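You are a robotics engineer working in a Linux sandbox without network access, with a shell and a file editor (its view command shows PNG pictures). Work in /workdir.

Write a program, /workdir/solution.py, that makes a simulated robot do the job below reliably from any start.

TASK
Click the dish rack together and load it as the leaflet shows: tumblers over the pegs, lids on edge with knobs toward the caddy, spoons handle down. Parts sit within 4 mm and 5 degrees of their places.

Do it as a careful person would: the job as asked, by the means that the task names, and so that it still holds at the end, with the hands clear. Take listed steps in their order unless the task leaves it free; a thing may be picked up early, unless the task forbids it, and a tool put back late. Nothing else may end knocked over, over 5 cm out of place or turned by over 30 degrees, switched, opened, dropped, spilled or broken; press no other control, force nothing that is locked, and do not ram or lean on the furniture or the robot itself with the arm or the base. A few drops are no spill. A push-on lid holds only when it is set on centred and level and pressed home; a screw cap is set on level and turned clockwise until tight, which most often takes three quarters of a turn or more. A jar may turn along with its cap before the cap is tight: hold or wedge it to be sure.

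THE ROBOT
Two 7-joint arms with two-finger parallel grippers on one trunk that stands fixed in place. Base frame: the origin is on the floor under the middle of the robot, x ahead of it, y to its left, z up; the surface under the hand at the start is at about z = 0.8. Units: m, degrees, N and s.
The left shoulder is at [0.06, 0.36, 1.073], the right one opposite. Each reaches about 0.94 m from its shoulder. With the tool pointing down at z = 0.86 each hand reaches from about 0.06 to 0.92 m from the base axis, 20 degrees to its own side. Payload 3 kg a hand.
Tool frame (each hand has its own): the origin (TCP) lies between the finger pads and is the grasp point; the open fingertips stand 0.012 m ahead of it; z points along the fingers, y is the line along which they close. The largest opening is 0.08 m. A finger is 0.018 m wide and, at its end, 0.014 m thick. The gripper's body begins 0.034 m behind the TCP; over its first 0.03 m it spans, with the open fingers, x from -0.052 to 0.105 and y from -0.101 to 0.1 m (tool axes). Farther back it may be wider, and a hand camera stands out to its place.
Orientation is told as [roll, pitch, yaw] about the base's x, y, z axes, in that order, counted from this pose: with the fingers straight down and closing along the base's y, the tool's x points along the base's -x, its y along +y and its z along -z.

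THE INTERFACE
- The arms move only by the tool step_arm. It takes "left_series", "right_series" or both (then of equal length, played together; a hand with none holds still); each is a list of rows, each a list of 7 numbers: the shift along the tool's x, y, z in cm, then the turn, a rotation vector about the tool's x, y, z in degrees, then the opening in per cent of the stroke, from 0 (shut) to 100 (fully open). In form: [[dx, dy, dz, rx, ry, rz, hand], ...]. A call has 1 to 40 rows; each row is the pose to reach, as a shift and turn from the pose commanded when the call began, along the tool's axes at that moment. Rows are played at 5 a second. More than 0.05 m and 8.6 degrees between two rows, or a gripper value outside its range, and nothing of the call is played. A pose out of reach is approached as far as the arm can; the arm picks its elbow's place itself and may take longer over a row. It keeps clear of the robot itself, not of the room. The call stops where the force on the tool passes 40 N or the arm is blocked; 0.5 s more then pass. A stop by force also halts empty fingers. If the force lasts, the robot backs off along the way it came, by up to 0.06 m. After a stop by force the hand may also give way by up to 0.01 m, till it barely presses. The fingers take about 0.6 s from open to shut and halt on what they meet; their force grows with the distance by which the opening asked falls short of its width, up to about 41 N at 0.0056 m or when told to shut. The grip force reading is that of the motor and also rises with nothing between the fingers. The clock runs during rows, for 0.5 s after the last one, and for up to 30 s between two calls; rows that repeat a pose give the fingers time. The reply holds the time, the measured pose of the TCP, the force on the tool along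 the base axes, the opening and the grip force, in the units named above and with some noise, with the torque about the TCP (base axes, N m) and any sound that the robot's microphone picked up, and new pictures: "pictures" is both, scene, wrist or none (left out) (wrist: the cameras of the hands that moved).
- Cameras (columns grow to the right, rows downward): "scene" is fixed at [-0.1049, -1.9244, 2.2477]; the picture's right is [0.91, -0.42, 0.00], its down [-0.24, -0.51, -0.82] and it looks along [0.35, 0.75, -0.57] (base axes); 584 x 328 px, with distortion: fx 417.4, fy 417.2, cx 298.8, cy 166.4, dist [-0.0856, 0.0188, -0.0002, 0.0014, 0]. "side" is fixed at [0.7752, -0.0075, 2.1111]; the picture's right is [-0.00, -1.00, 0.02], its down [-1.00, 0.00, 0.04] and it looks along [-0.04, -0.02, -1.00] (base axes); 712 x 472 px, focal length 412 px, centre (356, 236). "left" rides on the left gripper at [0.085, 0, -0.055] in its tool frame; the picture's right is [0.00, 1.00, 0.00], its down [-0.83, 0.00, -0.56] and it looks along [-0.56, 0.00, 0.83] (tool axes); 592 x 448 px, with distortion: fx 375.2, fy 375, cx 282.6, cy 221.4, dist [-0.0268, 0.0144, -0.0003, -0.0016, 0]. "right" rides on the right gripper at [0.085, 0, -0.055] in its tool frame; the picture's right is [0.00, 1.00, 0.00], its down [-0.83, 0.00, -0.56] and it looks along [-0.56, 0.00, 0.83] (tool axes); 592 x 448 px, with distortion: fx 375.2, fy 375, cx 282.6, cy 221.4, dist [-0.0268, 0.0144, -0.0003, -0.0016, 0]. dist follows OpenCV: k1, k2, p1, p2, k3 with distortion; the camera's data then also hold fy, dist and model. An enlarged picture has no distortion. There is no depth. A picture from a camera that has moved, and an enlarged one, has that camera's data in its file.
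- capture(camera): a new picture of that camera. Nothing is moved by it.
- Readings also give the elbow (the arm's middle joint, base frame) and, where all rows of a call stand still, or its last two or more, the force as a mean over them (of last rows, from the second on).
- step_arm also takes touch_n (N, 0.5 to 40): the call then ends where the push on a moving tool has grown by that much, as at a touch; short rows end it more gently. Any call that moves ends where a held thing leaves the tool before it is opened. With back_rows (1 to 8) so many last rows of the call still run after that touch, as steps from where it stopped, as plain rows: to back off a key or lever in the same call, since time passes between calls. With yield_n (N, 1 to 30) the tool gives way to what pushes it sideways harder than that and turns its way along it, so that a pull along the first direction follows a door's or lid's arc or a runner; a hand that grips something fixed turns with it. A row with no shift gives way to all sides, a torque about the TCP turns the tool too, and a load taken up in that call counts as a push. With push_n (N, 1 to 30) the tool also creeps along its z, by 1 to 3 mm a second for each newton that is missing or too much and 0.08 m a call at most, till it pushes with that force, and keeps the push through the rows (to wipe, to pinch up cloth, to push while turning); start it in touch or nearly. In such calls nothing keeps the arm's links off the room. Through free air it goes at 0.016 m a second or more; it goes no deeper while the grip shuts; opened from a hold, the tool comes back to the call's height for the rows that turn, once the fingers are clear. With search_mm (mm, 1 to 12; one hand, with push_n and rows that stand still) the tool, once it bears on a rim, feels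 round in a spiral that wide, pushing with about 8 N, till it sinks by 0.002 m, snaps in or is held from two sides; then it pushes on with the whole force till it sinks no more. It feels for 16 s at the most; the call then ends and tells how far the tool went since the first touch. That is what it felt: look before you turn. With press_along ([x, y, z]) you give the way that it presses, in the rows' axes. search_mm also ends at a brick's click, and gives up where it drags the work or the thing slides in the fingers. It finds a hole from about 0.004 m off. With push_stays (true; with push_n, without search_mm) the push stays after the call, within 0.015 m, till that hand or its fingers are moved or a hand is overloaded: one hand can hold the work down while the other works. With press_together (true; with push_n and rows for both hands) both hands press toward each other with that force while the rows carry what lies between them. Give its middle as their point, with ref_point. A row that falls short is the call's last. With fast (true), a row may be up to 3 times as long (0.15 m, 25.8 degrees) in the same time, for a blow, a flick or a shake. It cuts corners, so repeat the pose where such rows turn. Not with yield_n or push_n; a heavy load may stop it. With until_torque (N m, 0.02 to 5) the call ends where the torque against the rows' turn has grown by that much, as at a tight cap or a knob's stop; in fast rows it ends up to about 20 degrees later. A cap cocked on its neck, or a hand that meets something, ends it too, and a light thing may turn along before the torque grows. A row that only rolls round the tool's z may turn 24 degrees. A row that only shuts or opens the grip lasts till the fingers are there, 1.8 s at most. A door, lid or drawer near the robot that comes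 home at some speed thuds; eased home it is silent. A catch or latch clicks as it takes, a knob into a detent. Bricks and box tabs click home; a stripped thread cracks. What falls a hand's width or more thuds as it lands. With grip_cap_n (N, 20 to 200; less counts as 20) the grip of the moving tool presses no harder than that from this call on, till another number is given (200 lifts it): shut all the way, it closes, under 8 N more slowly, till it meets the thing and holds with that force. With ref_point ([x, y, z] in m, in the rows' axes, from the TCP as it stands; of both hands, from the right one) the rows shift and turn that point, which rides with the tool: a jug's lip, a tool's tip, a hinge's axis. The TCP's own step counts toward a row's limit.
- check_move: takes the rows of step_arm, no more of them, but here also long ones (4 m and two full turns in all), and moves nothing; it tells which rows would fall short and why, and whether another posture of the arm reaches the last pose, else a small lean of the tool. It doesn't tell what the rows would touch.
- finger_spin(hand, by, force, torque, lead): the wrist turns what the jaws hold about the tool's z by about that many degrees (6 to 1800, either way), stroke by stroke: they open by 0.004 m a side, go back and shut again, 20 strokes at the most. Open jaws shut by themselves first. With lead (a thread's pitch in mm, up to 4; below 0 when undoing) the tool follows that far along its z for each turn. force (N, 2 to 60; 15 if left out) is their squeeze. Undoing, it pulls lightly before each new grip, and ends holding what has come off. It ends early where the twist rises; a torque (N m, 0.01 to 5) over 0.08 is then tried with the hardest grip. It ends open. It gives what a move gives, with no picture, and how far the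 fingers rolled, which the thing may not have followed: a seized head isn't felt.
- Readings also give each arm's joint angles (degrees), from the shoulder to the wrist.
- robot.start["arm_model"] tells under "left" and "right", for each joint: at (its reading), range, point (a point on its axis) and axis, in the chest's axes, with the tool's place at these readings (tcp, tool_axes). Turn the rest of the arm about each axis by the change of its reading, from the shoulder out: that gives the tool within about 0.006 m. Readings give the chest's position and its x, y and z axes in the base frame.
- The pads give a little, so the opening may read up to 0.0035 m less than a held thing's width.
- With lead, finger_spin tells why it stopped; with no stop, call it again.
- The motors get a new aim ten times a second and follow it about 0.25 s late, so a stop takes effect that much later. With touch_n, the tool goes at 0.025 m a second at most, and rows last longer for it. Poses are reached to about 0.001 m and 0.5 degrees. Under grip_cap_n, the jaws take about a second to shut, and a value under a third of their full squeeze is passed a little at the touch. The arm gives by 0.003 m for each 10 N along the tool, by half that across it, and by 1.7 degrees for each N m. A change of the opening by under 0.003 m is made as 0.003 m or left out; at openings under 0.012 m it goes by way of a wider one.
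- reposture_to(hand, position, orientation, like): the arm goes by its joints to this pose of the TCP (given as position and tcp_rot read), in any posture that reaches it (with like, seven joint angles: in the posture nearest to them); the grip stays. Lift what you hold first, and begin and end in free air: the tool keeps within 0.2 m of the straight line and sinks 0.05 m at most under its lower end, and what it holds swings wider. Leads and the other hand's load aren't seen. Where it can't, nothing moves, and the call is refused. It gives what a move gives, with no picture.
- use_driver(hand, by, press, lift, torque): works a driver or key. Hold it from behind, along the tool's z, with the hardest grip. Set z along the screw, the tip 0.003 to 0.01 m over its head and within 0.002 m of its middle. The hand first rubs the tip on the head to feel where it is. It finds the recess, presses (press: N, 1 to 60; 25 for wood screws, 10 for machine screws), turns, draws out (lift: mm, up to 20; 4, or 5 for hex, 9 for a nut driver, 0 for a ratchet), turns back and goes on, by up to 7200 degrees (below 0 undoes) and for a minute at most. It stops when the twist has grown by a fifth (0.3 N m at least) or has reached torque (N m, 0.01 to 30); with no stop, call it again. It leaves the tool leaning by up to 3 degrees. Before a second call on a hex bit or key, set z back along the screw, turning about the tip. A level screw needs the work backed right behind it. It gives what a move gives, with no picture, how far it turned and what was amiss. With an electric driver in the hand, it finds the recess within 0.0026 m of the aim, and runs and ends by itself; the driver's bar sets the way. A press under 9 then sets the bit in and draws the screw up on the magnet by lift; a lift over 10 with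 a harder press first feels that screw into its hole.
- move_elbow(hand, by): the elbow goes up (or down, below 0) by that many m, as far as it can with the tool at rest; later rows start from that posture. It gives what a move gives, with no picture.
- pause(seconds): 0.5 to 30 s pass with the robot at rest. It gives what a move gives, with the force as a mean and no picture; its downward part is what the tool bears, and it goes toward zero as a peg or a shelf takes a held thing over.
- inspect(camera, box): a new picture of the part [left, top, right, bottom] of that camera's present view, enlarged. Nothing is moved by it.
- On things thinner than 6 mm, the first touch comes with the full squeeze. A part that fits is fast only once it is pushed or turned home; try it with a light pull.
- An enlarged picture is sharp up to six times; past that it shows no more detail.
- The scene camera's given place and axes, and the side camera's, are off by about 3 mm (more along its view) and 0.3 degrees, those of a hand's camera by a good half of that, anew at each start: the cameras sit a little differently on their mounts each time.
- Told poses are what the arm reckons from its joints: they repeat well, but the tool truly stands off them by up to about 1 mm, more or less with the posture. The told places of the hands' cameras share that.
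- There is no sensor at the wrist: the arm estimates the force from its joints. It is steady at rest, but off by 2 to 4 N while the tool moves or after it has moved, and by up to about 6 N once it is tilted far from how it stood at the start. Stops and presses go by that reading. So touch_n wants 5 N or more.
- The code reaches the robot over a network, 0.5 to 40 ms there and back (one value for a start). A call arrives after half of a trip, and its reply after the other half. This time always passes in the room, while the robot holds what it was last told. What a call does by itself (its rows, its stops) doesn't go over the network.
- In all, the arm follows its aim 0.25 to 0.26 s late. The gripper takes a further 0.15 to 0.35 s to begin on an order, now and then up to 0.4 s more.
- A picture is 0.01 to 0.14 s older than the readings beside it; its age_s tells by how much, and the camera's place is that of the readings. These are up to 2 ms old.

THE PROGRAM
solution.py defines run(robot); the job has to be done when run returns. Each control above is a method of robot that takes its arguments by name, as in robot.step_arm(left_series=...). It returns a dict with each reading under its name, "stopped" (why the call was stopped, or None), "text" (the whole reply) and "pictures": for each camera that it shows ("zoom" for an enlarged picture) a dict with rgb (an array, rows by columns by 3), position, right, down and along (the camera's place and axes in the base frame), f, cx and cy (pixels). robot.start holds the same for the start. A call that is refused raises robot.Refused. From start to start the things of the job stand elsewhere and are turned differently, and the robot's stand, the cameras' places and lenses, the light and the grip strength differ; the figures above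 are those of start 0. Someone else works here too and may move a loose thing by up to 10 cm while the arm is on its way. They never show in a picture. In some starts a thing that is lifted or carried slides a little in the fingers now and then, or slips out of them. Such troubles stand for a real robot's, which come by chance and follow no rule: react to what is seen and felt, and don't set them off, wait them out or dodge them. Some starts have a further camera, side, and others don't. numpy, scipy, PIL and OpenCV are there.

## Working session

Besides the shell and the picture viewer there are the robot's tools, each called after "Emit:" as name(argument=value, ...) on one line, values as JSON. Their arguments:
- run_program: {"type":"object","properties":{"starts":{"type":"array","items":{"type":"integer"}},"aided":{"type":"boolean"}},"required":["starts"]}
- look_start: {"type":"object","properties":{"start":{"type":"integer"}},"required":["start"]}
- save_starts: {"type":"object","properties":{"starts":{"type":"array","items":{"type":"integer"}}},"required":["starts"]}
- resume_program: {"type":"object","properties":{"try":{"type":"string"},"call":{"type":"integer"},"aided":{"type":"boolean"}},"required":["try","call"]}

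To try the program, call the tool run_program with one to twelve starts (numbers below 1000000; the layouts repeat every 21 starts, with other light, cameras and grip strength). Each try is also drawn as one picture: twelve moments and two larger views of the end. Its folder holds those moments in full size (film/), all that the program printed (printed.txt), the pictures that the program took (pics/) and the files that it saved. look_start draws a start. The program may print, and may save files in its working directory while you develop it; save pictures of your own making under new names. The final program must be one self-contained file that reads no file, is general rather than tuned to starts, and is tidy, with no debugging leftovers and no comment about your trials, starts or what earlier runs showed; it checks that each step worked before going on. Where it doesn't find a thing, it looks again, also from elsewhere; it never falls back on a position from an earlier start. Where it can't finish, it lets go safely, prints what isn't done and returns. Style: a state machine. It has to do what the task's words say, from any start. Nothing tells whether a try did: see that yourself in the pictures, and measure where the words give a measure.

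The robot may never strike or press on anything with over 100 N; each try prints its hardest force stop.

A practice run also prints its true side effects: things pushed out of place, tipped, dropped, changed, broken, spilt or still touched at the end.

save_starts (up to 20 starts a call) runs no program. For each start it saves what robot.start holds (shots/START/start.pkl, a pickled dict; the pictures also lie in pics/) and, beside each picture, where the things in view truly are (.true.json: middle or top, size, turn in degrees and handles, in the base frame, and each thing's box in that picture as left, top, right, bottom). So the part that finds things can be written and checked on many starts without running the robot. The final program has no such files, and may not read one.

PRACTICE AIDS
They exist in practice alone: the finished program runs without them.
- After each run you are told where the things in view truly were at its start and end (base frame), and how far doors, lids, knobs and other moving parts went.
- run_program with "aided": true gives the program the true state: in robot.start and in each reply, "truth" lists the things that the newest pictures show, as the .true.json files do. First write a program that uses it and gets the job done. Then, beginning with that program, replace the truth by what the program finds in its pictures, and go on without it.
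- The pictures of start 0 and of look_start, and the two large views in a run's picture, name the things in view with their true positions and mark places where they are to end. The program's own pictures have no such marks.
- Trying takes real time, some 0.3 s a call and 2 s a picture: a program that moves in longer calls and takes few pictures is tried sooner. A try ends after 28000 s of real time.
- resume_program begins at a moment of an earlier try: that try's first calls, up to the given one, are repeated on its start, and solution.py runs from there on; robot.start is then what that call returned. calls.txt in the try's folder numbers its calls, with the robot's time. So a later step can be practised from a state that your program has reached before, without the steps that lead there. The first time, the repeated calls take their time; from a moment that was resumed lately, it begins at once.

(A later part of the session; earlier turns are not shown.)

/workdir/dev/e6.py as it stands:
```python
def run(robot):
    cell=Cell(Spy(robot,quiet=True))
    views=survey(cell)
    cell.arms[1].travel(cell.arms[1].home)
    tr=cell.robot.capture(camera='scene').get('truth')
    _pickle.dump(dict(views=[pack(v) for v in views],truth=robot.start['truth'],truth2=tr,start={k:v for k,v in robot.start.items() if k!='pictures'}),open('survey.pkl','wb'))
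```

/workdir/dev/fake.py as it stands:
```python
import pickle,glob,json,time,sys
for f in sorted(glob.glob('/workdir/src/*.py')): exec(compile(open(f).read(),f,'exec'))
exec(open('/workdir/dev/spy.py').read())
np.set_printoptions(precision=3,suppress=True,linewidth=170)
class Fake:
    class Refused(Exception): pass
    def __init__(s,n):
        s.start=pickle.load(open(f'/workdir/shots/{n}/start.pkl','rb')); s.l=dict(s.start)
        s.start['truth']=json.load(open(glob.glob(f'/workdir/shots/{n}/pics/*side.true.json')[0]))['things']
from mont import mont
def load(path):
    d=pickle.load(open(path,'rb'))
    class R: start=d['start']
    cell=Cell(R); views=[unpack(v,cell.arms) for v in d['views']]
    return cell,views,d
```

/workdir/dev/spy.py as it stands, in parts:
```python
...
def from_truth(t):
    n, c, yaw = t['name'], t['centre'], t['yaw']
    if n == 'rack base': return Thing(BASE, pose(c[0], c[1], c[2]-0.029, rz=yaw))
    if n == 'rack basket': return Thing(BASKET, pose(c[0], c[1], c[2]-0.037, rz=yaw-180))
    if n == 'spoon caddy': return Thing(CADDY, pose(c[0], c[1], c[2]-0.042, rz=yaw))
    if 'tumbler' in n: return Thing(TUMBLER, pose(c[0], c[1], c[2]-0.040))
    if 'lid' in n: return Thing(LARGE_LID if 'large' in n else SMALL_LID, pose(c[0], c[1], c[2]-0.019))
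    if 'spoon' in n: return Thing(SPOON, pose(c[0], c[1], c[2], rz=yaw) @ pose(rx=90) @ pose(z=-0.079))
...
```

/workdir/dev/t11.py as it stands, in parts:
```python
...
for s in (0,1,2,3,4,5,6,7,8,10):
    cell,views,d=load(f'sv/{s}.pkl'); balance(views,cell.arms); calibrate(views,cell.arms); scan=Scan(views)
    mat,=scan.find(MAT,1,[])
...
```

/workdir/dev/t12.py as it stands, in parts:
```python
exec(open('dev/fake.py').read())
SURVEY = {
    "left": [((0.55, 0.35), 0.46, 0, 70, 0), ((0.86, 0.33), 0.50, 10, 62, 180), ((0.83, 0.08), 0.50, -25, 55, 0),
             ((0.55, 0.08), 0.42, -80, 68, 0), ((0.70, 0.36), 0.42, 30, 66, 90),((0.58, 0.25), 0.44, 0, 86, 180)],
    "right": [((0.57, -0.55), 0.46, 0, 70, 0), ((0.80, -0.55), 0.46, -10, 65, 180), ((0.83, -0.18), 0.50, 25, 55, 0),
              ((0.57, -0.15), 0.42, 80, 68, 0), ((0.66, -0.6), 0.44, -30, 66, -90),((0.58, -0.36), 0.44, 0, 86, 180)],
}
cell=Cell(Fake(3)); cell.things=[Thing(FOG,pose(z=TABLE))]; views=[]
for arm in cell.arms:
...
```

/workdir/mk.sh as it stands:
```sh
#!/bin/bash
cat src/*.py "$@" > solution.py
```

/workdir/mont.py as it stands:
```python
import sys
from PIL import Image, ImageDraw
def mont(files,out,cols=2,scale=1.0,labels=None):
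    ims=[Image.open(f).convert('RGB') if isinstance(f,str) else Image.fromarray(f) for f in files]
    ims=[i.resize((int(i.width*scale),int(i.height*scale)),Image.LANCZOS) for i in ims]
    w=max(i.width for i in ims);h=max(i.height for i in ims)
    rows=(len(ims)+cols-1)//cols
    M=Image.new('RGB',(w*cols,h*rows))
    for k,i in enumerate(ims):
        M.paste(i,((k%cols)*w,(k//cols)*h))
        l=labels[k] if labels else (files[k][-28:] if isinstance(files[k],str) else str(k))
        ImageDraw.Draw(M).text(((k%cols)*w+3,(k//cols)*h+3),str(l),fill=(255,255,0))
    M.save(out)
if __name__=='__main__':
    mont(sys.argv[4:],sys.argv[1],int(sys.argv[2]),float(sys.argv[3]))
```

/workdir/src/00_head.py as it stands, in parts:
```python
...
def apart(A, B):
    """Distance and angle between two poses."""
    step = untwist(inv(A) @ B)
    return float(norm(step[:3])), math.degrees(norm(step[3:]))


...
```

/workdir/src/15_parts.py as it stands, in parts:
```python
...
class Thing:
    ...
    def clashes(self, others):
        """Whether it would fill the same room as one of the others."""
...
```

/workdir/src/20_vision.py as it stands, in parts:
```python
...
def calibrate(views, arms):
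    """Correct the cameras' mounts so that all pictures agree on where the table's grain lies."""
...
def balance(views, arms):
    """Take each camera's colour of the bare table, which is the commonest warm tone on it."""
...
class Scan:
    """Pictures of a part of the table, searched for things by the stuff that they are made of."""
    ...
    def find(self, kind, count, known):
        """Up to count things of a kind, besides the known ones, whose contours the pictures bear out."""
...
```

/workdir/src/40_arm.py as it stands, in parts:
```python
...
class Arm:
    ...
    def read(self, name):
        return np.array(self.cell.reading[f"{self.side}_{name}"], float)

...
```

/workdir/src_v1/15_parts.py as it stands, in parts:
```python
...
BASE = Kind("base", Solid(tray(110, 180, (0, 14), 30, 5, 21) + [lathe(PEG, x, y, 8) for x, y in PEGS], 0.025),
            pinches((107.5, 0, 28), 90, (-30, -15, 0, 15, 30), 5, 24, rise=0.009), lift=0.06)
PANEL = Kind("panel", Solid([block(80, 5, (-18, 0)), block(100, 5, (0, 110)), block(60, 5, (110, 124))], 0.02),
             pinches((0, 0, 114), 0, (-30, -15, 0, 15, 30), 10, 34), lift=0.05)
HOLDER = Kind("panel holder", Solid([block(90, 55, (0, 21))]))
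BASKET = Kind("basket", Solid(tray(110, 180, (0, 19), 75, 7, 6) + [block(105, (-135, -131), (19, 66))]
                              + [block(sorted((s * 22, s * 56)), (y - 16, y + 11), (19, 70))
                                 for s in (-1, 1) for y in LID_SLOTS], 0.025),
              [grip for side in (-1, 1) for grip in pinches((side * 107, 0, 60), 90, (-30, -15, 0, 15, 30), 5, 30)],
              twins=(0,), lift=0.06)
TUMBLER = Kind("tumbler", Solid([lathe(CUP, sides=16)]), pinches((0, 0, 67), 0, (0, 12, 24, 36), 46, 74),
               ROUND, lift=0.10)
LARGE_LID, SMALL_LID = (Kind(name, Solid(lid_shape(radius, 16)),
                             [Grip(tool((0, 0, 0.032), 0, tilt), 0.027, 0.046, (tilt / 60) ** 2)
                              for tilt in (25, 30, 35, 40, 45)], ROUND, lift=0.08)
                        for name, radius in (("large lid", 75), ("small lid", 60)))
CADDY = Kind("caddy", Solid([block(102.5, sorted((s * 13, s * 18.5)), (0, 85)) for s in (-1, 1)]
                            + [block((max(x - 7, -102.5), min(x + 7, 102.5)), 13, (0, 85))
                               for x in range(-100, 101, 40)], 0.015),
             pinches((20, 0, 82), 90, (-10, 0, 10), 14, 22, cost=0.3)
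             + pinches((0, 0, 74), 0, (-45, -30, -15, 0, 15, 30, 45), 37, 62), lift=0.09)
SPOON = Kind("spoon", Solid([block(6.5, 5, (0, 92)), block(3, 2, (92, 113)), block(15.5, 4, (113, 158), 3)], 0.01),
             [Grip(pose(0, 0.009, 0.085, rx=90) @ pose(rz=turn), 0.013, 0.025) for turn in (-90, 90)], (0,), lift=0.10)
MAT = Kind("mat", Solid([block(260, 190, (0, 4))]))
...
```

View /workdir/v/a.png

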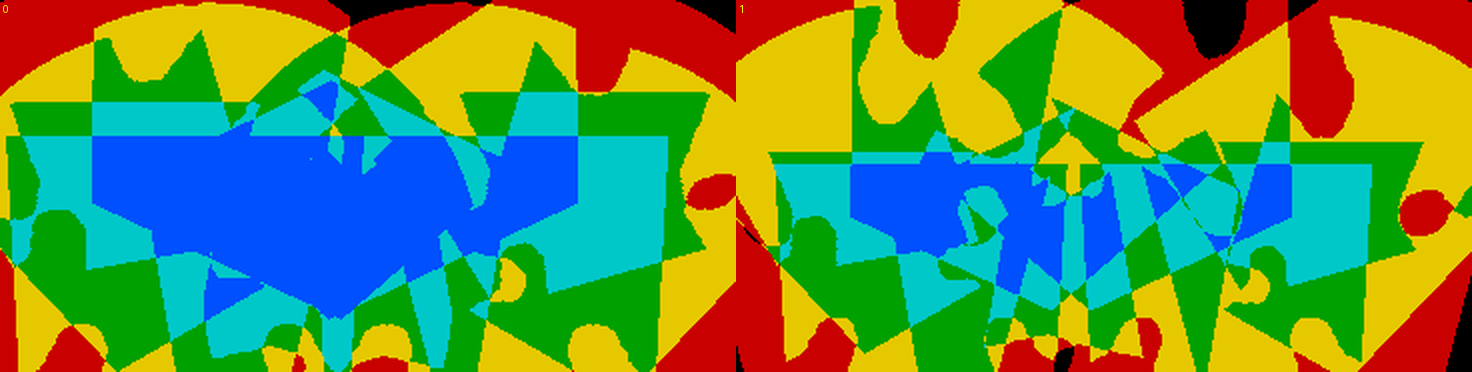

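```bash
cd /workdir && python - <<'EOF'
s=open('dev/t12.py').read()
a=s.index('SURVEY = {'); b=s.index('cell=Cell')
s=s[:a]+'''SURVEY = {
    "left": [((0.50, 0.38), 0.46, 0, 72, 0), ((0.86, 0.33), 0.50, 10, 60, 180), ((0.83, 0.08), 0.50, -25, 58, 0),
             ((0.52, 0.02), 0.44, -80, 68, 0), ((0.56, 0.2), 0.46, 0, 86, 0), ((0.68, 0.36), 0.44, 35, 66, 60)],
    "right": [((0.52, -0.62), 0.46, 0, 72, 0), ((0.80, -0.55), 0.48, -10, 60, 180), ((0.83, -0.18), 0.50, 25, 58, 0),
              ((0.52, -0.15), 0.44, 80, 68, 0), ((0.56, -0.4), 0.46, 0, 86, 0), ((0.62, -0.6), 0.44, -60, 66, 0)],
}
'''+s[b:]
open('dev/t12.py','w').write(s)
EOF
python dev/t12.py
```

```text
left [  5. -24.  -7. 128.  -3.  93.  -0.] [0.42 0.38 1.16]
left [  15.  -11.  -10.  134. -114.   15.  -60.] [0.63 0.29 1.13]
left [20. 16. -1. 83.  0. 83. -7.] [0.66 0.16 1.17]
left [ 30.  -4.   2. 112.  -9.  80. -45.] [0.5  0.11 1.14]
left [ 15.  17.  -1.  80.   8. 113.  15.] [0.57 0.2  1.17]
left [ 21.  11.  -3.  96. -20.  94.   2.] [0.6  0.26 1.12]
right [-24.  -9.  -6. 113.  -9.  90. -29.] [ 0.44 -0.62  1.16]
right [-29. -15.   9. 140. 100.  26.  51.] [ 0.58 -0.53  1.12]
right [  7.  11.   3.  90.  -1.  81. -15.] [ 0.66 -0.26  1.17]
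right [ 26. -14.  -6. 124. -12.  77. -56.] [ 0.5  -0.24  1.14]
right [ -5.  13.   2.  85.  -2. 112.  -4.] [ 0.57 -0.4   1.17]
right [-24.  -1.   6. 109.   7.  80.  39.] [ 0.57 -0.51  1.13]
```

View /workdir/v/a.png

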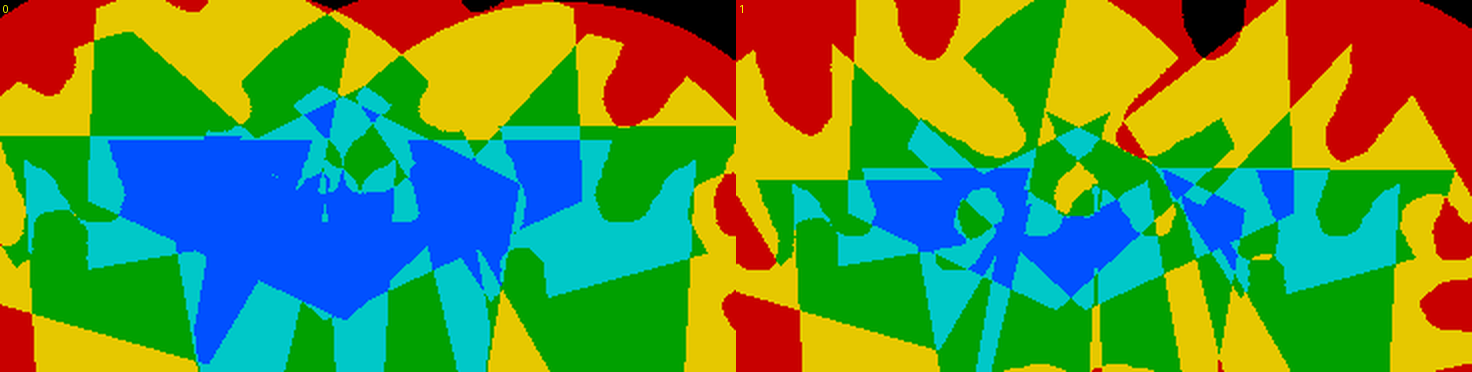

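```bash
cd /workdir && python - <<'EOF'
t=open('dev/t12.py').read(); new=t[t.index('SURVEY = {'):t.index('cell=Cell')]
s=open('dev/spy.py').read(); s=s[:s.index('SURVEY = {')]+new+s[s.index('FOG = '):]
open('dev/spy.py','w').write(s)
EOF
./mk.sh dev/spy.py dev/e6.py && python -c "import solution"
```

```text
(no output)
```

Emit:
run_program(starts=[114,116,117,118,119,120,121,122,123,124,125], aided=true)

```text
start 114: the program ran to its end; ended at 34 s after 28 calls; force stops 0; side effects: none; picture: runs/023_start114/film.png
truly, at the start (base frame, m): rack base middle [0.801, -0.079, 0.829], turned 174.0 degrees; small tumbler middle [0.472, -0.402, 0.844], turned -88.0 degrees; small tumbler middle [0.474, -0.507, 0.844], turned -88.0 degrees; small tumbler middle [0.477, -0.612, 0.844], turned -88.0 degrees; small tumbler middle [0.566, -0.4, 0.844], turned -88.0 degrees; small tumbler middle [0.569, -0.505, 0.844], turned -88.0 degrees; small tumbler middle [0.572, -0.61, 0.844], turned -88.0 degrees; rack basket middle [0.89, 0.345, 0.837], turned -179.0 degrees; large washed lid middle [0.862, -0.407, 0.823], turned -88.0 degrees; large washed lid middle [0.869, -0.666, 0.823], turned -179.0 degrees; small washed lid middle [0.692, -0.381, 0.823], turned -178.0 degrees; small washed lid middle [0.696, -0.581, 0.823], turned -88.0 degrees; spoon caddy middle [0.593, 0.481, 0.842], turned -138.0 degrees; red-handled spoon middle [0.562, 0.023, 0.805], turned 82.0 degrees; red-handled spoon middle [0.52, -0.039, 0.805], turned 88.0 degrees; red-handled spoon middle [0.491, -0.099, 0.805], turned 86.0 degrees
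truly, at the end (base frame, m): rack base middle [0.801, -0.079, 0.829], turned 174.0 degrees; small tumbler middle [0.472, -0.402, 0.844], turned -88.0 degrees; small tumbler middle [0.474, -0.507, 0.844], turned -88.0 degrees; small tumbler middle [0.477, -0.612, 0.844], turned -88.0 degrees; small tumbler middle [0.566, -0.4, 0.844], turned -88.0 degrees; small tumbler middle [0.569, -0.505, 0.844], turned -88.0 degrees; small tumbler middle [0.572, -0.61, 0.844], turned -88.0 degrees; rack basket middle [0.89, 0.345, 0.837], turned -179.0 degrees; large washed lid middle [0.862, -0.407, 0.823], turned -88.0 degrees; large washed lid middle [0.869, -0.666, 0.823], turned -179.0 degrees; small washed lid middle [0.692, -0.381, 0.823], turned -178.0 degrees; small washed lid middle [0.696, -0.581, 0.823], turned -88.0 degrees; spoon caddy middle [0.593, 0.481, 0.842], turned -138.0 degrees; red-handled spoon middle [0.562, 0.023, 0.805], turned 82.0 degrees; red-handled spoon middle [0.52, -0.039, 0.805], turned 88.0 degrees; red-handled spoon middle [0.491, -0.099, 0.805], turned 86.0 degrees

start 116: the program ran to its end; ended at 34 s after 28 calls; force stops 0; side effects: none; picture: runs/023_start116/film.png
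truly, at the start (base frame, m): rack base middle [0.785, -0.135, 0.829], turned -172.0 degrees; small tumbler middle [0.47, -0.467, 0.844], turned -88.0 degrees; small tumbler middle [0.473, -0.572, 0.844], turned -88.0 degrees; small tumbler middle [0.477, -0.677, 0.844], turned -88.0 degrees; small tumbler middle [0.565, -0.464, 0.844], turned -88.0 degrees; small tumbler middle [0.568, -0.569, 0.844], turned -88.0 degrees; small tumbler middle [0.572, -0.674, 0.844], turned -88.0 degrees; rack basket middle [0.899, 0.313, 0.837], turned -84.0 degrees; large washed lid middle [0.86, -0.469, 0.823], turned -88.0 degrees; large washed lid middle [0.866, -0.654, 0.823], turned -88.0 degrees; small washed lid middle [0.687, -0.45, 0.823], turned 70.0 degrees; small washed lid middle [0.689, -0.623, 0.823], turned -102.0 degrees; spoon caddy middle [0.576, 0.383, 0.842], turned -151.0 degrees; red-handled spoon middle [0.525, -0.017, 0.805], turned 101.0 degrees; red-handled spoon middle [0.485, -0.098, 0.805], turned 87.0 degrees; red-handled spoon middle [0.533, -0.154, 0.805], turned 89.0 degrees
truly, at the end (base frame, m): rack base middle [0.785, -0.135, 0.829], turned -172.0 degrees; small tumbler middle [0.47, -0.467, 0.844], turned -88.0 degrees; small tumbler middle [0.473, -0.572, 0.844], turned -88.0 degrees; small tumbler middle [0.477, -0.677, 0.844], turned -88.0 degrees; small tumbler middle [0.565, -0.464, 0.844], turned -88.0 degrees; small tumbler middle [0.568, -0.569, 0.844], turned -88.0 degrees; small tumbler middle [0.572, -0.674, 0.844], turned -88.0 degrees; rack basket middle [0.899, 0.313, 0.837], turned -84.0 degrees; large washed lid middle [0.86, -0.469, 0.823], turned -88.0 degrees; large washed lid middle [0.866, -0.654, 0.823], turned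 -88.0 degrees; small washed lid middle [0.687, -0.45, 0.823], turned 70.0 degrees; small washed lid middle [0.689, -0.623, 0.823], turned -102.0 degrees; spoon caddy middle [0.576, 0.383, 0.842], turned -151.0 degrees; red-handled spoon middle [0.525, -0.017, 0.805], turned 101.0 degrees; red-handled spoon middle [0.485, -0.098, 0.805], turned 87.0 degrees; red-handled spoon middle [0.533, -0.154, 0.805], turned 89.0 degrees

start 117: the program ran to its end; ended at 36 s after 28 calls; force stops 0; side effects: none; picture: runs/023_start117/film.png
truly, at the start (base frame, m): rack base middle [0.738, -0.05, 0.829], turned 180.0 degrees; small tumbler middle [0.47, -0.35, 0.844], turned -88.0 degrees; small tumbler middle [0.473, -0.455, 0.844], turned -88.0 degrees; small tumbler middle [0.476, -0.56, 0.844], turned -88.0 degrees; small tumbler middle [0.565, -0.347, 0.844], turned -88.0 degrees; small tumbler middle [0.568, -0.452, 0.844], turned -88.0 degrees; small tumbler middle [0.571, -0.557, 0.844], turned -88.0 degrees; rack basket middle [0.907, 0.381, 0.837], turned -170.0 degrees; large washed lid middle [0.861, -0.354, 0.823], turned -88.0 degrees; large washed lid middle [0.866, -0.539, 0.823], turned -88.0 degrees; small washed lid middle [0.691, -0.364, 0.823], turned -88.0 degrees; small washed lid middle [0.699, -0.605, 0.823], turned 93.0 degrees; spoon caddy middle [0.55, 0.454, 0.842], turned -19.0 degrees; red-handled spoon middle [0.519, 0.115, 0.805], turned 99.0 degrees; red-handled spoon middle [0.52, 0.026, 0.805], turned 84.0 degrees; red-handled spoon middle [0.496, -0.057, 0.805], turned 92.0 degrees
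truly, at the end (base frame, m): rack base middle [0.738, -0.05, 0.829], turned 180.0 degrees; small tumbler middle [0.47, -0.35, 0.844], turned -88.0 degrees; small tumbler middle [0.473, -0.455, 0.844], turned -88.0 degrees; small tumbler middle [0.476, -0.56, 0.844], turned -88.0 degrees; small tumbler middle [0.565, -0.347, 0.844], turned -88.0 degrees; small tumbler middle [0.568, -0.452, 0.844], turned -88.0 degrees; small tumbler middle [0.571, -0.557, 0.844], turned -88.0 degrees; rack basket middle [0.907, 0.381, 0.837], turned -170.0 degrees; large washed lid middle [0.861, -0.354, 0.823], turned -88.0 degrees; large washed lid middle [0.866, -0.539, 0.823], turned -88.0 degrees; small washed lid middle [0.691, -0.364, 0.823], turned -88.0 degrees; small washed lid middle [0.699, -0.605, 0.823], turned 93.0 degrees; spoon caddy middle [0.55, 0.454, 0.842], turned -19.0 degrees; red-handled spoon middle [0.519, 0.115, 0.805], turned 99.0 degrees; red-handled spoon middle [0.52, 0.026, 0.805], turned 84.0 degrees; red-handled spoon middle [0.496, -0.057, 0.805], turned 92.0 degrees

start 118: the program ran to its end; ended at 35 s after 28 calls; force stops 0; side effects: none; picture: runs/023_start118/film.png
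truly, at the start (base frame, m): rack base middle [0.756, -0.013, 0.829], turned 6.0 degrees; small tumbler middle [0.453, -0.325, 0.844], turned -88.0 degrees; small tumbler middle [0.456, -0.43, 0.844], turned -88.0 degrees; small tumbler middle [0.459, -0.535, 0.844], turned -88.0 degrees; small tumbler middle [0.548, -0.322, 0.844], turned -88.0 degrees; small tumbler middle [0.551, -0.427, 0.844], turned -88.0 degrees; small tumbler middle [0.554, -0.532, 0.844], turned -88.0 degrees; rack basket middle [0.924, 0.425, 0.837], turned -44.0 degrees; large washed lid middle [0.843, -0.327, 0.823], turned -88.0 degrees; large washed lid middle [0.868, -0.585, 0.823], turned 180.0 degrees; small washed lid middle [0.673, -0.338, 0.823], turned -88.0 degrees; small washed lid middle [0.679, -0.503, 0.823], turned -88.0 degrees; spoon caddy middle [0.424, 0.364, 0.842], turned 93.0 degrees; red-handled spoon middle [0.522, 0.148, 0.805], turned 90.0 degrees; red-handled spoon middle [0.505, 0.091, 0.805], turned 83.0 degrees; red-handled spoon middle [0.495, 0.024, 0.805], turned 94.0 degrees
truly, at the end (base frame, m): rack base middle [0.756, -0.013, 0.829], turned 6.0 degrees; small tumbler middle [0.453, -0.325, 0.844], turned -88.0 degrees; small tumbler middle [0.456, -0.43, 0.844], turned -88.0 degrees; small tumbler middle [0.459, -0.535, 0.844], turned -88.0 degrees; small tumbler middle [0.548, -0.322, 0.844], turned -88.0 degrees; small tumbler middle [0.551, -0.427, 0.844], turned -88.0 degrees; small tumbler middle [0.554, -0.532, 0.844], turned -88.0 degrees; rack basket middle [0.924, 0.425, 0.837], turned -44.0 degrees; large washed lid middle [0.843, -0.327, 0.823], turned -88.0 degrees; large washed lid middle [0.868, -0.585, 0.823], turned 180.0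 degrees; small washed lid middle [0.673, -0.338, 0.823], turned -88.0 degrees; small washed lid middle [0.679, -0.503, 0.823], turned -88.0 degrees; spoon caddy middle [0.424, 0.364, 0.842], turned 93.0 degrees; red-handled spoon middle [0.522, 0.148, 0.805], turned 90.0 degrees; red-handled spoon middle [0.505, 0.091, 0.805], turned 83.0 degrees; red-handled spoon middle [0.495, 0.024, 0.805], turned 94.0 degrees

start 119: the program ran to its end; ended at 35 s after 28 calls; force stops 0; side effects: none; picture: runs/023_start119/film.png
truly, at the start (base frame, m): rack base middle [0.807, -0.172, 0.829], turned -7.0 degrees; small tumbler middle [0.468, -0.446, 0.844], turned -91.0 degrees; small tumbler middle [0.467, -0.55, 0.844], turned -91.0 degrees; small tumbler middle [0.465, -0.655, 0.844], turned -91.0 degrees; small tumbler middle [0.563, -0.447, 0.844], turned -91.0 degrees; small tumbler middle [0.562, -0.552, 0.844], turned -91.0 degrees; small tumbler middle [0.56, -0.657, 0.844], turned -91.0 degrees; rack basket middle [0.868, 0.289, 0.837], turned -166.0 degrees; large washed lid middle [0.85, -0.49, 0.823], turned -180.0 degrees; large washed lid middle [0.856, -0.706, 0.823], turned 178.0 degrees; small washed lid middle [0.689, -0.489, 0.823], turned 93.0 degrees; small washed lid middle [0.693, -0.753, 0.823], turned -96.0 degrees; spoon caddy middle [0.547, 0.39, 0.842], turned -179.0 degrees; red-handled spoon middle [0.488, -0.022, 0.805], turned 82.0 degrees; red-handled spoon middle [0.534, -0.089, 0.805], turned 87.0 degrees; red-handled spoon middle [0.553, -0.149, 0.805], turned 94.0 degrees
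truly, at the end (base frame, m): rack base middle [0.807, -0.172, 0.829], turned -7.0 degrees; small tumbler middle [0.468, -0.446, 0.844], turned -91.0 degrees; small tumbler middle [0.467, -0.55, 0.844], turned -91.0 degrees; small tumbler middle [0.465, -0.655, 0.844], turned -91.0 degrees; small tumbler middle [0.563, -0.447, 0.844], turned -91.0 degrees; small tumbler middle [0.562, -0.552, 0.844], turned -91.0 degrees; small tumbler middle [0.56, -0.657, 0.844], turned -91.0 degrees; rack basket middle [0.868, 0.289, 0.837], turned -166.0 degrees; large washed lid middle [0.85, -0.49, 0.823], turned -180.0 degrees; large washed lid middle [0.856, -0.706, 0.823], turned 178.0 degrees; small washed lid middle [0.689, -0.489, 0.823], turned 93.0 degrees; small washed lid middle [0.693, -0.753, 0.823], turned -96.0 degrees; spoon caddy middle [0.547, 0.39, 0.842], turned -179.0 degrees; red-handled spoon middle [0.488, -0.022, 0.805], turned 82.0 degrees; red-handled spoon middle [0.534, -0.089, 0.805], turned 87.0 degrees; red-handled spoon middle [0.553, -0.149, 0.805], turned 94.0 degrees

start 120: the program ran to its end; ended at 35 s after 28 calls; force stops 0; side effects: none; picture: runs/023_start120/film.png
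truly, at the start (base frame, m): rack base middle [0.775, -0.187, 0.829], turned -3.0 degrees; small tumbler middle [0.456, -0.512, 0.844], turned -87.0 degrees; small tumbler middle [0.461, -0.617, 0.844], turned -87.0 degrees; small tumbler middle [0.467, -0.722, 0.844], turned -87.0 degrees; small tumbler middle [0.551, -0.507, 0.844], turned -87.0 degrees; small tumbler middle [0.556, -0.612, 0.844], turned -87.0 degrees; small tumbler middle [0.562, -0.716, 0.844], turned -87.0 degrees; rack basket middle [0.839, 0.212, 0.837], turned 66.0 degrees; large washed lid middle [0.846, -0.506, 0.823], turned -87.0 degrees; large washed lid middle [0.856, -0.69, 0.823], turned -87.0 degrees; small washed lid middle [0.676, -0.52, 0.823], turned -87.0 degrees; small washed lid middle [0.685, -0.759, 0.823], turned 116.0 degrees; spoon caddy middle [0.517, 0.322, 0.842], turned -88.0 degrees; red-handled spoon middle [0.497, -0.079, 0.805], turned 83.0 degrees; red-handled spoon middle [0.508, -0.149, 0.805], turned 87.0 degrees; red-handled spoon middle [0.512, -0.2, 0.805], turned 90.0 degrees
truly, at the end (base frame, m): rack base middle [0.775, -0.187, 0.829], turned -3.0 degrees; small tumbler middle [0.456, -0.512, 0.844], turned -87.0 degrees; small tumbler middle [0.461, -0.617, 0.844], turned -87.0 degrees; small tumbler middle [0.467, -0.722, 0.844], turned -87.0 degrees; small tumbler middle [0.551, -0.507, 0.844], turned -87.0 degrees; small tumbler middle [0.556, -0.612, 0.844], turned -87.0 degrees; small tumbler middle [0.562, -0.716, 0.844], turned -87.0 degrees; rack basket middle [0.839, 0.212, 0.837], turned 66.0 degrees; large washed lid middle [0.846, -0.506, 0.823], turned -87.0 degrees; large washed lid middle [0.856, -0.69, 0.823], turned -87.0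 degrees; small washed lid middle [0.676, -0.52, 0.823], turned -87.0 degrees; small washed lid middle [0.685, -0.759, 0.823], turned 116.0 degrees; spoon caddy middle [0.517, 0.322, 0.842], turned -88.0 degrees; red-handled spoon middle [0.497, -0.079, 0.805], turned 83.0 degrees; red-handled spoon middle [0.508, -0.149, 0.805], turned 87.0 degrees; red-handled spoon middle [0.512, -0.2, 0.805], turned 90.0 degrees

start 121: the program ran to its end; ended at 35 s after 28 calls; force stops 0; side effects: none; picture: runs/023_start121/film.png
truly, at the start (base frame, m): rack base middle [0.757, -0.117, 0.829], turned -177.0 degrees; small tumbler middle [0.462, -0.404, 0.844], turned -90.0 degrees; small tumbler middle [0.462, -0.509, 0.844], turned -90.0 degrees; small tumbler middle [0.463, -0.614, 0.844], turned -90.0 degrees; small tumbler middle [0.557, -0.404, 0.844], turned -90.0 degrees; small tumbler middle [0.557, -0.509, 0.844], turned -90.0 degrees; small tumbler middle [0.558, -0.614, 0.844], turned -90.0 degrees; rack basket middle [0.905, 0.289, 0.837], turned -4.0 degrees; large washed lid middle [0.852, -0.416, 0.823], turned -90.0 degrees; large washed lid middle [0.853, -0.601, 0.823], turned -90.0 degrees; small washed lid middle [0.682, -0.423, 0.823], turned -90.0 degrees; small washed lid middle [0.683, -0.588, 0.823], turned -90.0 degrees; spoon caddy middle [0.667, 0.406, 0.842], turned -75.0 degrees; red-handled spoon middle [0.492, 0.055, 0.805], turned 88.0 degrees; red-handled spoon middle [0.483, -0.016, 0.805], turned 90.0 degrees; red-handled spoon middle [0.536, -0.071, 0.805], turned 85.0 degrees
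truly, at the end (base frame, m): rack base middle [0.757, -0.117, 0.829], turned -177.0 degrees; small tumbler middle [0.462, -0.404, 0.844], turned -90.0 degrees; small tumbler middle [0.462, -0.509, 0.844], turned -90.0 degrees; small tumbler middle [0.463, -0.614, 0.844], turned -90.0 degrees; small tumbler middle [0.557, -0.404, 0.844], turned -90.0 degrees; small tumbler middle [0.557, -0.509, 0.844], turned -90.0 degrees; small tumbler middle [0.558, -0.614, 0.844], turned -90.0 degrees; rack basket middle [0.905, 0.289, 0.837], turned -4.0 degrees; large washed lid middle [0.852, -0.416, 0.823], turned -90.0 degrees; large washed lid middle [0.853, -0.601, 0.823], turned -90.0 degrees; small washed lid middle [0.682, -0.423, 0.823], turned -90.0 degrees; small washed lid middle [0.683, -0.588, 0.823], turned -90.0 degrees; spoon caddy middle [0.667, 0.406, 0.842], turned -75.0 degrees; red-handled spoon middle [0.492, 0.055, 0.805], turned 88.0 degrees; red-handled spoon middle [0.483, -0.016, 0.805], turned 90.0 degrees; red-handled spoon middle [0.536, -0.071, 0.805], turned 85.0 degrees

start 122: the program ran to its end; ended at 35 s after 28 calls; force stops 0; side effects: none; picture: runs/023_start122/film.png
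truly, at the start (base frame, m): rack base middle [0.731, -0.092, 0.829], turned 178.0 degrees; small tumbler middle [0.47, -0.387, 0.844], turned -93.0 degrees; small tumbler middle [0.465, -0.492, 0.844], turned -93.0 degrees; small tumbler middle [0.46, -0.597, 0.844], turned -93.0 degrees; small tumbler middle [0.564, -0.392, 0.844], turned -93.0 degrees; small tumbler middle [0.56, -0.496, 0.844], turned -93.0 degrees; small tumbler middle [0.555, -0.601, 0.844], turned -93.0 degrees; rack basket middle [0.869, 0.246, 0.837], turned -96.0 degrees; large washed lid middle [0.858, -0.42, 0.823], turned -93.0 degrees; large washed lid middle [0.85, -0.605, 0.823], turned -93.0 degrees; small washed lid middle [0.688, -0.417, 0.823], turned -93.0 degrees; small washed lid middle [0.681, -0.582, 0.823], turned -93.0 degrees; spoon caddy middle [0.561, 0.446, 0.842], turned -138.0 degrees; red-handled spoon middle [0.49, 0.03, 0.805], turned 78.0 degrees; red-handled spoon middle [0.511, -0.048, 0.805], turned 90.0 degrees; red-handled spoon middle [0.501, -0.104, 0.805], turned 85.0 degrees
truly, at the end (base frame, m): rack base middle [0.731, -0.092, 0.829], turned 178.0 degrees; small tumbler middle [0.47, -0.387, 0.844], turned -93.0 degrees; small tumbler middle [0.465, -0.492, 0.844], turned -93.0 degrees; small tumbler middle [0.46, -0.597, 0.844], turned -93.0 degrees; small tumbler middle [0.564, -0.392, 0.844], turned -93.0 degrees; small tumbler middle [0.56, -0.496, 0.844], turned -93.0 degrees; small tumbler middle [0.555, -0.601, 0.844], turned -93.0 degrees; rack basket middle [0.869, 0.246, 0.837], turned -96.0 degrees; large washed lid middle [0.858, -0.42, 0.823], turned -93.0 degrees; large washed lid middle [0.85, -0.605, 0.823], turned -93.0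 degrees; small washed lid middle [0.688, -0.417, 0.823], turned -93.0 degrees; small washed lid middle [0.681, -0.582, 0.823], turned -93.0 degrees; spoon caddy middle [0.561, 0.446, 0.842], turned -138.0 degrees; red-handled spoon middle [0.49, 0.03, 0.805], turned 78.0 degrees; red-handled spoon middle [0.511, -0.048, 0.805], turned 90.0 degrees; red-handled spoon middle [0.501, -0.104, 0.805], turned 85.0 degrees

start 123: the program ran to its end; ended at 35 s after 28 calls; force stops 0; side effects: none; picture: runs/023_start123/film.png
truly, at the start (base frame, m): rack base middle [0.803, -0.114, 0.829], turned 6.0 degrees; small tumbler middle [0.464, -0.414, 0.844], turned -89.0 degrees; small tumbler middle [0.466, -0.519, 0.844], turned -89.0 degrees; small tumbler middle [0.468, -0.624, 0.844], turned -89.0 degrees; small tumbler middle [0.559, -0.412, 0.844], turned -89.0 degrees; small tumbler middle [0.561, -0.517, 0.844], turned -89.0 degrees; small tumbler middle [0.563, -0.622, 0.844], turned -89.0 degrees; rack basket middle [0.888, 0.323, 0.837], turned 28.0 degrees; large washed lid middle [0.854, -0.421, 0.823], turned -89.0 degrees; large washed lid middle [0.865, -0.691, 0.823], turned -168.0 degrees; small washed lid middle [0.684, -0.43, 0.823], turned -89.0 degrees; small washed lid middle [0.692, -0.628, 0.823], turned 4.0 degrees; spoon caddy middle [0.534, 0.403, 0.842], turned -12.0 degrees; red-handled spoon middle [0.516, 0.027, 0.805], turned 80.0 degrees; red-handled spoon middle [0.564, -0.043, 0.805], turned 91.0 degrees; red-handled spoon middle [0.522, -0.108, 0.805], turned 88.0 degrees
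truly, at the end (base frame, m): rack base middle [0.803, -0.114, 0.829], turned 6.0 degrees; small tumbler middle [0.464, -0.414, 0.844], turned -89.0 degrees; small tumbler middle [0.466, -0.519, 0.844], turned -89.0 degrees; small tumbler middle [0.468, -0.624, 0.844], turned -89.0 degrees; small tumbler middle [0.559, -0.412, 0.844], turned -89.0 degrees; small tumbler middle [0.561, -0.517, 0.844], turned -89.0 degrees; small tumbler middle [0.563, -0.622, 0.844], turned -89.0 degrees; rack basket middle [0.888, 0.323, 0.837], turned 28.0 degrees; large washed lid middle [0.854, -0.421, 0.823], turned -89.0 degrees; large washed lid middle [0.865, -0.691, 0.823], turned -168.0 degrees; small washed lid middle [0.684, -0.43, 0.823], turned -89.0 degrees; small washed lid middle [0.692, -0.628, 0.823], turned 4.0 degrees; spoon caddy middle [0.534, 0.403, 0.842], turned -12.0 degrees; red-handled spoon middle [0.516, 0.027, 0.805], turned 80.0 degrees; red-handled spoon middle [0.564, -0.043, 0.805], turned 91.0 degrees; red-handled spoon middle [0.522, -0.108, 0.805], turned 88.0 degrees

start 124: the program ran to its end; ended at 33 s after 28 calls; force stops 0; side effects: none; picture: runs/023_start124/film.png
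truly, at the start (base frame, m): rack base middle [0.797, -0.067, 0.829], turned 178.0 degrees; small tumbler middle [0.499, -0.357, 0.844], turned -90.0 degrees; small tumbler middle [0.499, -0.462, 0.844], turned -90.0 degrees; small tumbler middle [0.499, -0.567, 0.844], turned -90.0 degrees; small tumbler middle [0.594, -0.357, 0.844], turned -90.0 degrees; small tumbler middle [0.594, -0.462, 0.844], turned -90.0 degrees; small tumbler middle [0.594, -0.567, 0.844], turned -90.0 degrees; rack basket middle [0.864, 0.33, 0.837], turned 178.0 degrees; large washed lid middle [0.889, -0.373, 0.823], turned -90.0 degrees; large washed lid middle [0.889, -0.558, 0.823], turned -90.0 degrees; small washed lid middle [0.719, -0.378, 0.823], turned -90.0 degrees; small washed lid middle [0.719, -0.543, 0.823], turned -90.0 degrees; spoon caddy middle [0.584, 0.486, 0.842], turned -175.0 degrees; red-handled spoon middle [0.555, 0.074, 0.805], turned 94.0 degrees; red-handled spoon middle [0.565, 0.013, 0.805], turned 91.0 degrees; red-handled spoon middle [0.58, -0.052, 0.805], turned 86.0 degrees
truly, at the end (base frame, m): rack base middle [0.797, -0.067, 0.829], turned 178.0 degrees; small tumbler middle [0.499, -0.357, 0.844], turned -90.0 degrees; small tumbler middle [0.499, -0.462, 0.844], turned -90.0 degrees; small tumbler middle [0.499, -0.567, 0.844], turned -90.0 degrees; small tumbler middle [0.594, -0.357, 0.844], turned -90.0 degrees; small tumbler middle [0.594, -0.462, 0.844], turned -90.0 degrees; small tumbler middle [0.594, -0.567, 0.844], turned -90.0 degrees; rack basket middle [0.864, 0.33, 0.837], turned 178.0 degrees; large washed lid middle [0.889, -0.373, 0.823], turned -90.0 degrees; large washed lid middle [0.889, -0.558, 0.823], turned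 -90.0 degrees; small washed lid middle [0.719, -0.378, 0.823], turned -90.0 degrees; small washed lid middle [0.719, -0.543, 0.823], turned -90.0 degrees; spoon caddy middle [0.584, 0.486, 0.842], turned -175.0 degrees; red-handled spoon middle [0.555, 0.074, 0.805], turned 94.0 degrees; red-handled spoon middle [0.565, 0.013, 0.805], turned 91.0 degrees; red-handled spoon middle [0.58, -0.052, 0.805], turned 86.0 degrees

start 125: the program ran to its end; ended at 37 s after 28 calls; force stops 0; side effects: none; picture: runs/023_start125/film.png
truly, at the start (base frame, m): rack base middle [0.781, -0.106, 0.829], turned 176.0 degrees; small tumbler middle [0.473, -0.395, 0.844], turned -90.0 degrees; small tumbler middle [0.473, -0.5, 0.844], turned -90.0 degrees; small tumbler middle [0.473, -0.605, 0.844], turned -90.0 degrees; small tumbler middle [0.568, -0.395, 0.844], turned -90.0 degrees; small tumbler middle [0.568, -0.5, 0.844], turned -90.0 degrees; small tumbler middle [0.568, -0.605, 0.844], turned -90.0 degrees; rack basket middle [0.908, 0.324, 0.837], turned -129.0 degrees; large washed lid middle [0.863, -0.41, 0.823], turned -90.0 degrees; large washed lid middle [0.844, -0.681, 0.823], turned 86.0 degrees; small washed lid middle [0.693, -0.415, 0.823], turned -90.0 degrees; small washed lid middle [0.682, -0.595, 0.823], turned 175.0 degrees; spoon caddy middle [0.525, 0.457, 0.842], turned -51.0 degrees; red-handled spoon middle [0.537, 0.036, 0.805], turned 85.0 degrees; red-handled spoon middle [0.541, -0.034, 0.805], turned 84.0 degrees; red-handled spoon middle [0.519, -0.114, 0.805], turned 88.0 degrees
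truly, at the end (base frame, m): rack base middle [0.781, -0.106, 0.829], turned 176.0 degrees; small tumbler middle [0.473, -0.395, 0.844], turned -90.0 degrees; small tumbler middle [0.473, -0.5, 0.844], turned -90.0 degrees; small tumbler middle [0.473, -0.605, 0.844], turned -90.0 degrees; small tumbler middle [0.568, -0.395, 0.844], turned -90.0 degrees; small tumbler middle [0.568, -0.5, 0.844], turned -90.0 degrees; small tumbler middle [0.568, -0.605, 0.844], turned -90.0 degrees; rack basket middle [0.908, 0.324, 0.837], turned -129.0 degrees; large washed lid middle [0.863, -0.41, 0.823], turned -90.0 degrees; large washed lid middle [0.844, -0.681, 0.823], turned 86.0 degrees; small washed lid middle [0.693, -0.415, 0.823], turned -90.0 degrees; small washed lid middle [0.682, -0.595, 0.823], turned 175.0 degrees; spoon caddy middle [0.525, 0.457, 0.842], turned -51.0 degrees; red-handled spoon middle [0.537, 0.036, 0.805], turned 85.0 degrees; red-handled spoon middle [0.541, -0.034, 0.805], turned 84.0 degrees; red-handled spoon middle [0.519, -0.114, 0.805], turned 88.0 degrees
```

```bash
cd /workdir && for s in 114 116 117 118 119 120 121 122 123 124 125; do cp runs/023_start$s/survey.pkl sv/$((s%21)).pkl; done; cat > dev/t9.py <<'EOF'
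exec(open('dev/fake.py').read())
KINDS=((MAT,1),(BASE,1),(BASKET,1),(PANEL,2),(HOLDER,1),(CADDY,1),(LARGE_LID,2),(SMALL_LID,2),(TUMBLER,6),(SPOON,5))
for s in map(int,sys.argv[1:]):
    cell,views,d=load(f'sv/{s}.pkl'); t=time.time(); balance(views,cell.arms); calibrate(views,cell.arms); scan=Scan(views); tr=[from_truth(x) for x in d['truth']]
    known=[]; out=[]; err=0
    for kind,n in KINDS:
        f=scan.find(kind,n,known)
        good=[(sc,sup) for sup,sc,th in scan.log if th in f]; bad=[(sc,sup) for sup,sc,th in scan.log if th not in f and not th.clashes(f)]
        for x in tr:
            if x.kind is kind: err=max(err,min([norm(x.middle-th.middle)+(kind is BASKET)*apart(x.T,th.T)[1]/1e3 for th in f],default=1))
        g=np.min(good,0)*100 if good else (0,0); b=max(bad,key=sum,default=(0,0))
        out.append(f'{kind.name[:3]}{"" if len(f)==n else "!!"} {g[0]:.0f}/{g[1]:.0f}>{b[0]*100:.0f}/{b[1]*100:.0f}')
        known+=f
    print(s,'%.0fs e=%.1f'%(time.time()-t,err*1000),*out,flush=True)
    pickle.dump([(t.kind.name,t.T) for t in known],open(f'sv/found{s}.pkl','wb'))
EOF
export OMP_NUM_THREADS=1 OPENBLAS_NUM_THREADS=1; python dev/t9.py 0 1 2 3 4 5 6 7 8 9 10 > /tmp/a.txt 2>&1 & python dev/t9.py 11 12 13 14 15 16 17 18 19 20 > /tmp/b.txt 2>&1; wait; cat /tmp/a.txt /tmp/b.txt
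```

```text
0 24s e=2.9 mat 54/95>39/32 bas 78/81>61/43 bas 48/91>46/65 pan 80/83>79/57 pan 42/55>42/51 cad 70/99>58/66 lar 28/97>50/25 sma 48/98>30/19 tum 83/65>79/18 spo 84/66>43/25
1 18s e=96.4 mat 55/81>0/0 bas 76/80>59/47 bas 53/91>42/76 pan 83/74>52/10 pan 46/56>35/12 cad 55/100>59/15 lar 31/98>51/20 sma 48/83>28/28 tum!! 85/64>82/25 spo 84/66>57/66
2 19s e=1000.0 mat 54/91>45/31 bas 82/88>58/52 bas 46/91>39/9 pan 72/77>52/76 pan 35/48>29/12 cad!! 0/0>64/18 lar 32/97>46/31 sma 45/95>28/26 tum 83/61>76/20 spo 85/68>60/58
3 20s e=97.7 mat 51/96>42/33 bas 79/87>52/57 bas 54/92>44/61 pan 71/69>70/40 pan!! 0/0>43/39 cad 60/100>68/11 lar 33/99>50/29 sma 48/99>29/31 tum!! 87/73>81/23 spo 80/70>58/68
4 19s e=95.0 mat 47/96>45/23 bas 82/87>53/58 bas 47/89>35/64 pan 92/79>83/66 pan 46/57>43/53 cad 77/100>63/69 lar 35/97>51/29 sma 45/98>26/37 tum!! 77/66>80/17 spo 85/64>48/65
5 18s e=4.2 mat 65/78>56/26 bas 81/81>62/46 bas 53/82>37/71 pan 86/76>56/67 pan 45/57>37/25 cad 70/99>58/69 lar 35/86>50/29 sma 46/98>30/28 tum 78/70>79/27 spo 87/66>60/60
6 18s e=1000.0 mat 53/93>47/33 bas 80/84>59/45 bas 45/90>42/57 pan 70/77>59/72 pan!! 0/0>30/8 cad!! 0/0>69/18 lar 39/97>51/28 sma 41/99>28/35 tum!! 78/73>83/25 spo 85/72>60/68
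7 18s e=101.1 mat 56/96>41/29 bas 59/46>78/84 bas 59/88>48/62 pan 77/70>47/70 pan!! 0/0>42/13 cad 63/98>56/7 lar 29/98>47/25 sma 45/99>30/33 tum!! 84/74>84/21 spo 52/57>48/22
8 21s e=96.1 mat 52/96>44/31 bas 80/86>55/51 bas 55/87>41/70 pan 83/77>83/75 pan 43/55>40/50 cad 57/98>68/9 lar 29/99>52/32 sma 49/98>30/26 tum!! 86/67>82/24 spo 86/64>53/63
9 23s e=260.0 mat 54/94>57/32 bas 81/87>60/50 bas 48/88>40/65 pan 74/80>60/22 pan 51/59>38/11 cad 62/98>67/14 lar!! 38/98>49/35 sma 51/97>31/27 tum 88/65>86/17 spo 87/67>44/55
10 20s e=95.0 mat 67/69>49/39 bas 82/83>60/46 bas 54/93>39/75 pan 78/71>66/28 pan!! 0/0>38/24 cad 55/98>52/44 lar 33/86>49/35 sma 47/96>29/24 tum!! 90/69>80/25 spo 81/68>62/72
11 27s e=2.3 mat 51/98>49/31 bas 79/85>57/52 bas 48/88>48/67 pan 75/74>71/37 pan 52/67>40/29 cad 68/99>61/66 lar 27/97>50/29 sma 55/98>31/39 tum 88/68>84/15 spo 87/72>42/51
12 22s e=1000.0 mat 56/92>44/32 bas 85/87>58/53 bas 45/91>36/13 pan 79/81>71/59 pan 47/58>31/23 cad!! 0/0>61/17 lar 34/40>50/32 sma!! 51/98>31/25 tum 92/75>83/20 spo 89/69>60/62
13 22s e=2.3 mat 56/93>54/31 bas 83/88>58/52 bas 47/85>42/60 pan 79/84>78/69 pan 48/61>48/59 cad 78/96>56/54 lar 37/93>48/33 sma 53/96>30/33 tum 88/62>90/25 spo 86/69>61/72
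14 23s e=2.3 mat 56/84>55/33 bas 81/88>57/52 bas 51/90>39/70 pan 89/81>67/54 pan!! 0/0>49/15 cad 85/100>55/60 lar 37/91>51/35 sma 55/84>30/28 tum 85/71>81/32 spo 88/67>44/69
15 22s e=1.9 mat 56/93>48/33 bas 83/89>57/55 bas 62/85>47/57 pan 81/79>86/63 pan!! 0/0>50/10 cad 84/98>50/57 lar 35/99>49/27 sma 51/96>33/27 tum 74/67>86/18 spo 83/71>52/46
16 21s e=2.1 mat 50/93>0/0 bas 82/85>55/52 bas 46/91>38/9 pan 68/78>51/31 pan 50/70>43/54 cad 69/100>56/21 lar 31/98>51/22 sma 52/97>30/25 tum 83/62>84/18 spo 91/70>64/69
17 22s e=185.4 mat 50/93>0/0 bas 82/88>59/51 bas 60/90>52/67 pan 68/82>78/63 pan 49/64>39/31 cad 67/99>53/64 lar!! 40/99>50/26 sma 50/97>29/29 tum 88/68>85/16 spo 87/73>65/71
18 22s e=3.3 mat 55/89>51/31 bas 81/86>57/53 bas 52/90>39/66 pan 69/74>63/39 pan 52/61>40/29 cad 72/99>55/69 lar 35/86>49/14 sma 54/97>32/28 tum 84/60>87/12 spo 91/66>55/55
19 22s e=186.6 mat 51/91>0/0 bas 82/85>59/50 bas 50/89>38/69 pan 64/77>56/14 pan 46/61>33/34 cad 60/98>52/35 lar!! 36/98>50/19 sma 52/97>31/37 tum 93/70>80/32 spo 93/70>41/24
20 23s e=1000.0 mat 56/93>52/33 bas 83/84>55/56 bas 50/87>41/48 pan 71/65>52/30 pan 49/71>13/27 cad!! 0/0>59/33 lar 39/89>52/21 sma 54/96>32/26 tum 90/61>90/19 spo 92/67>54/47
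```

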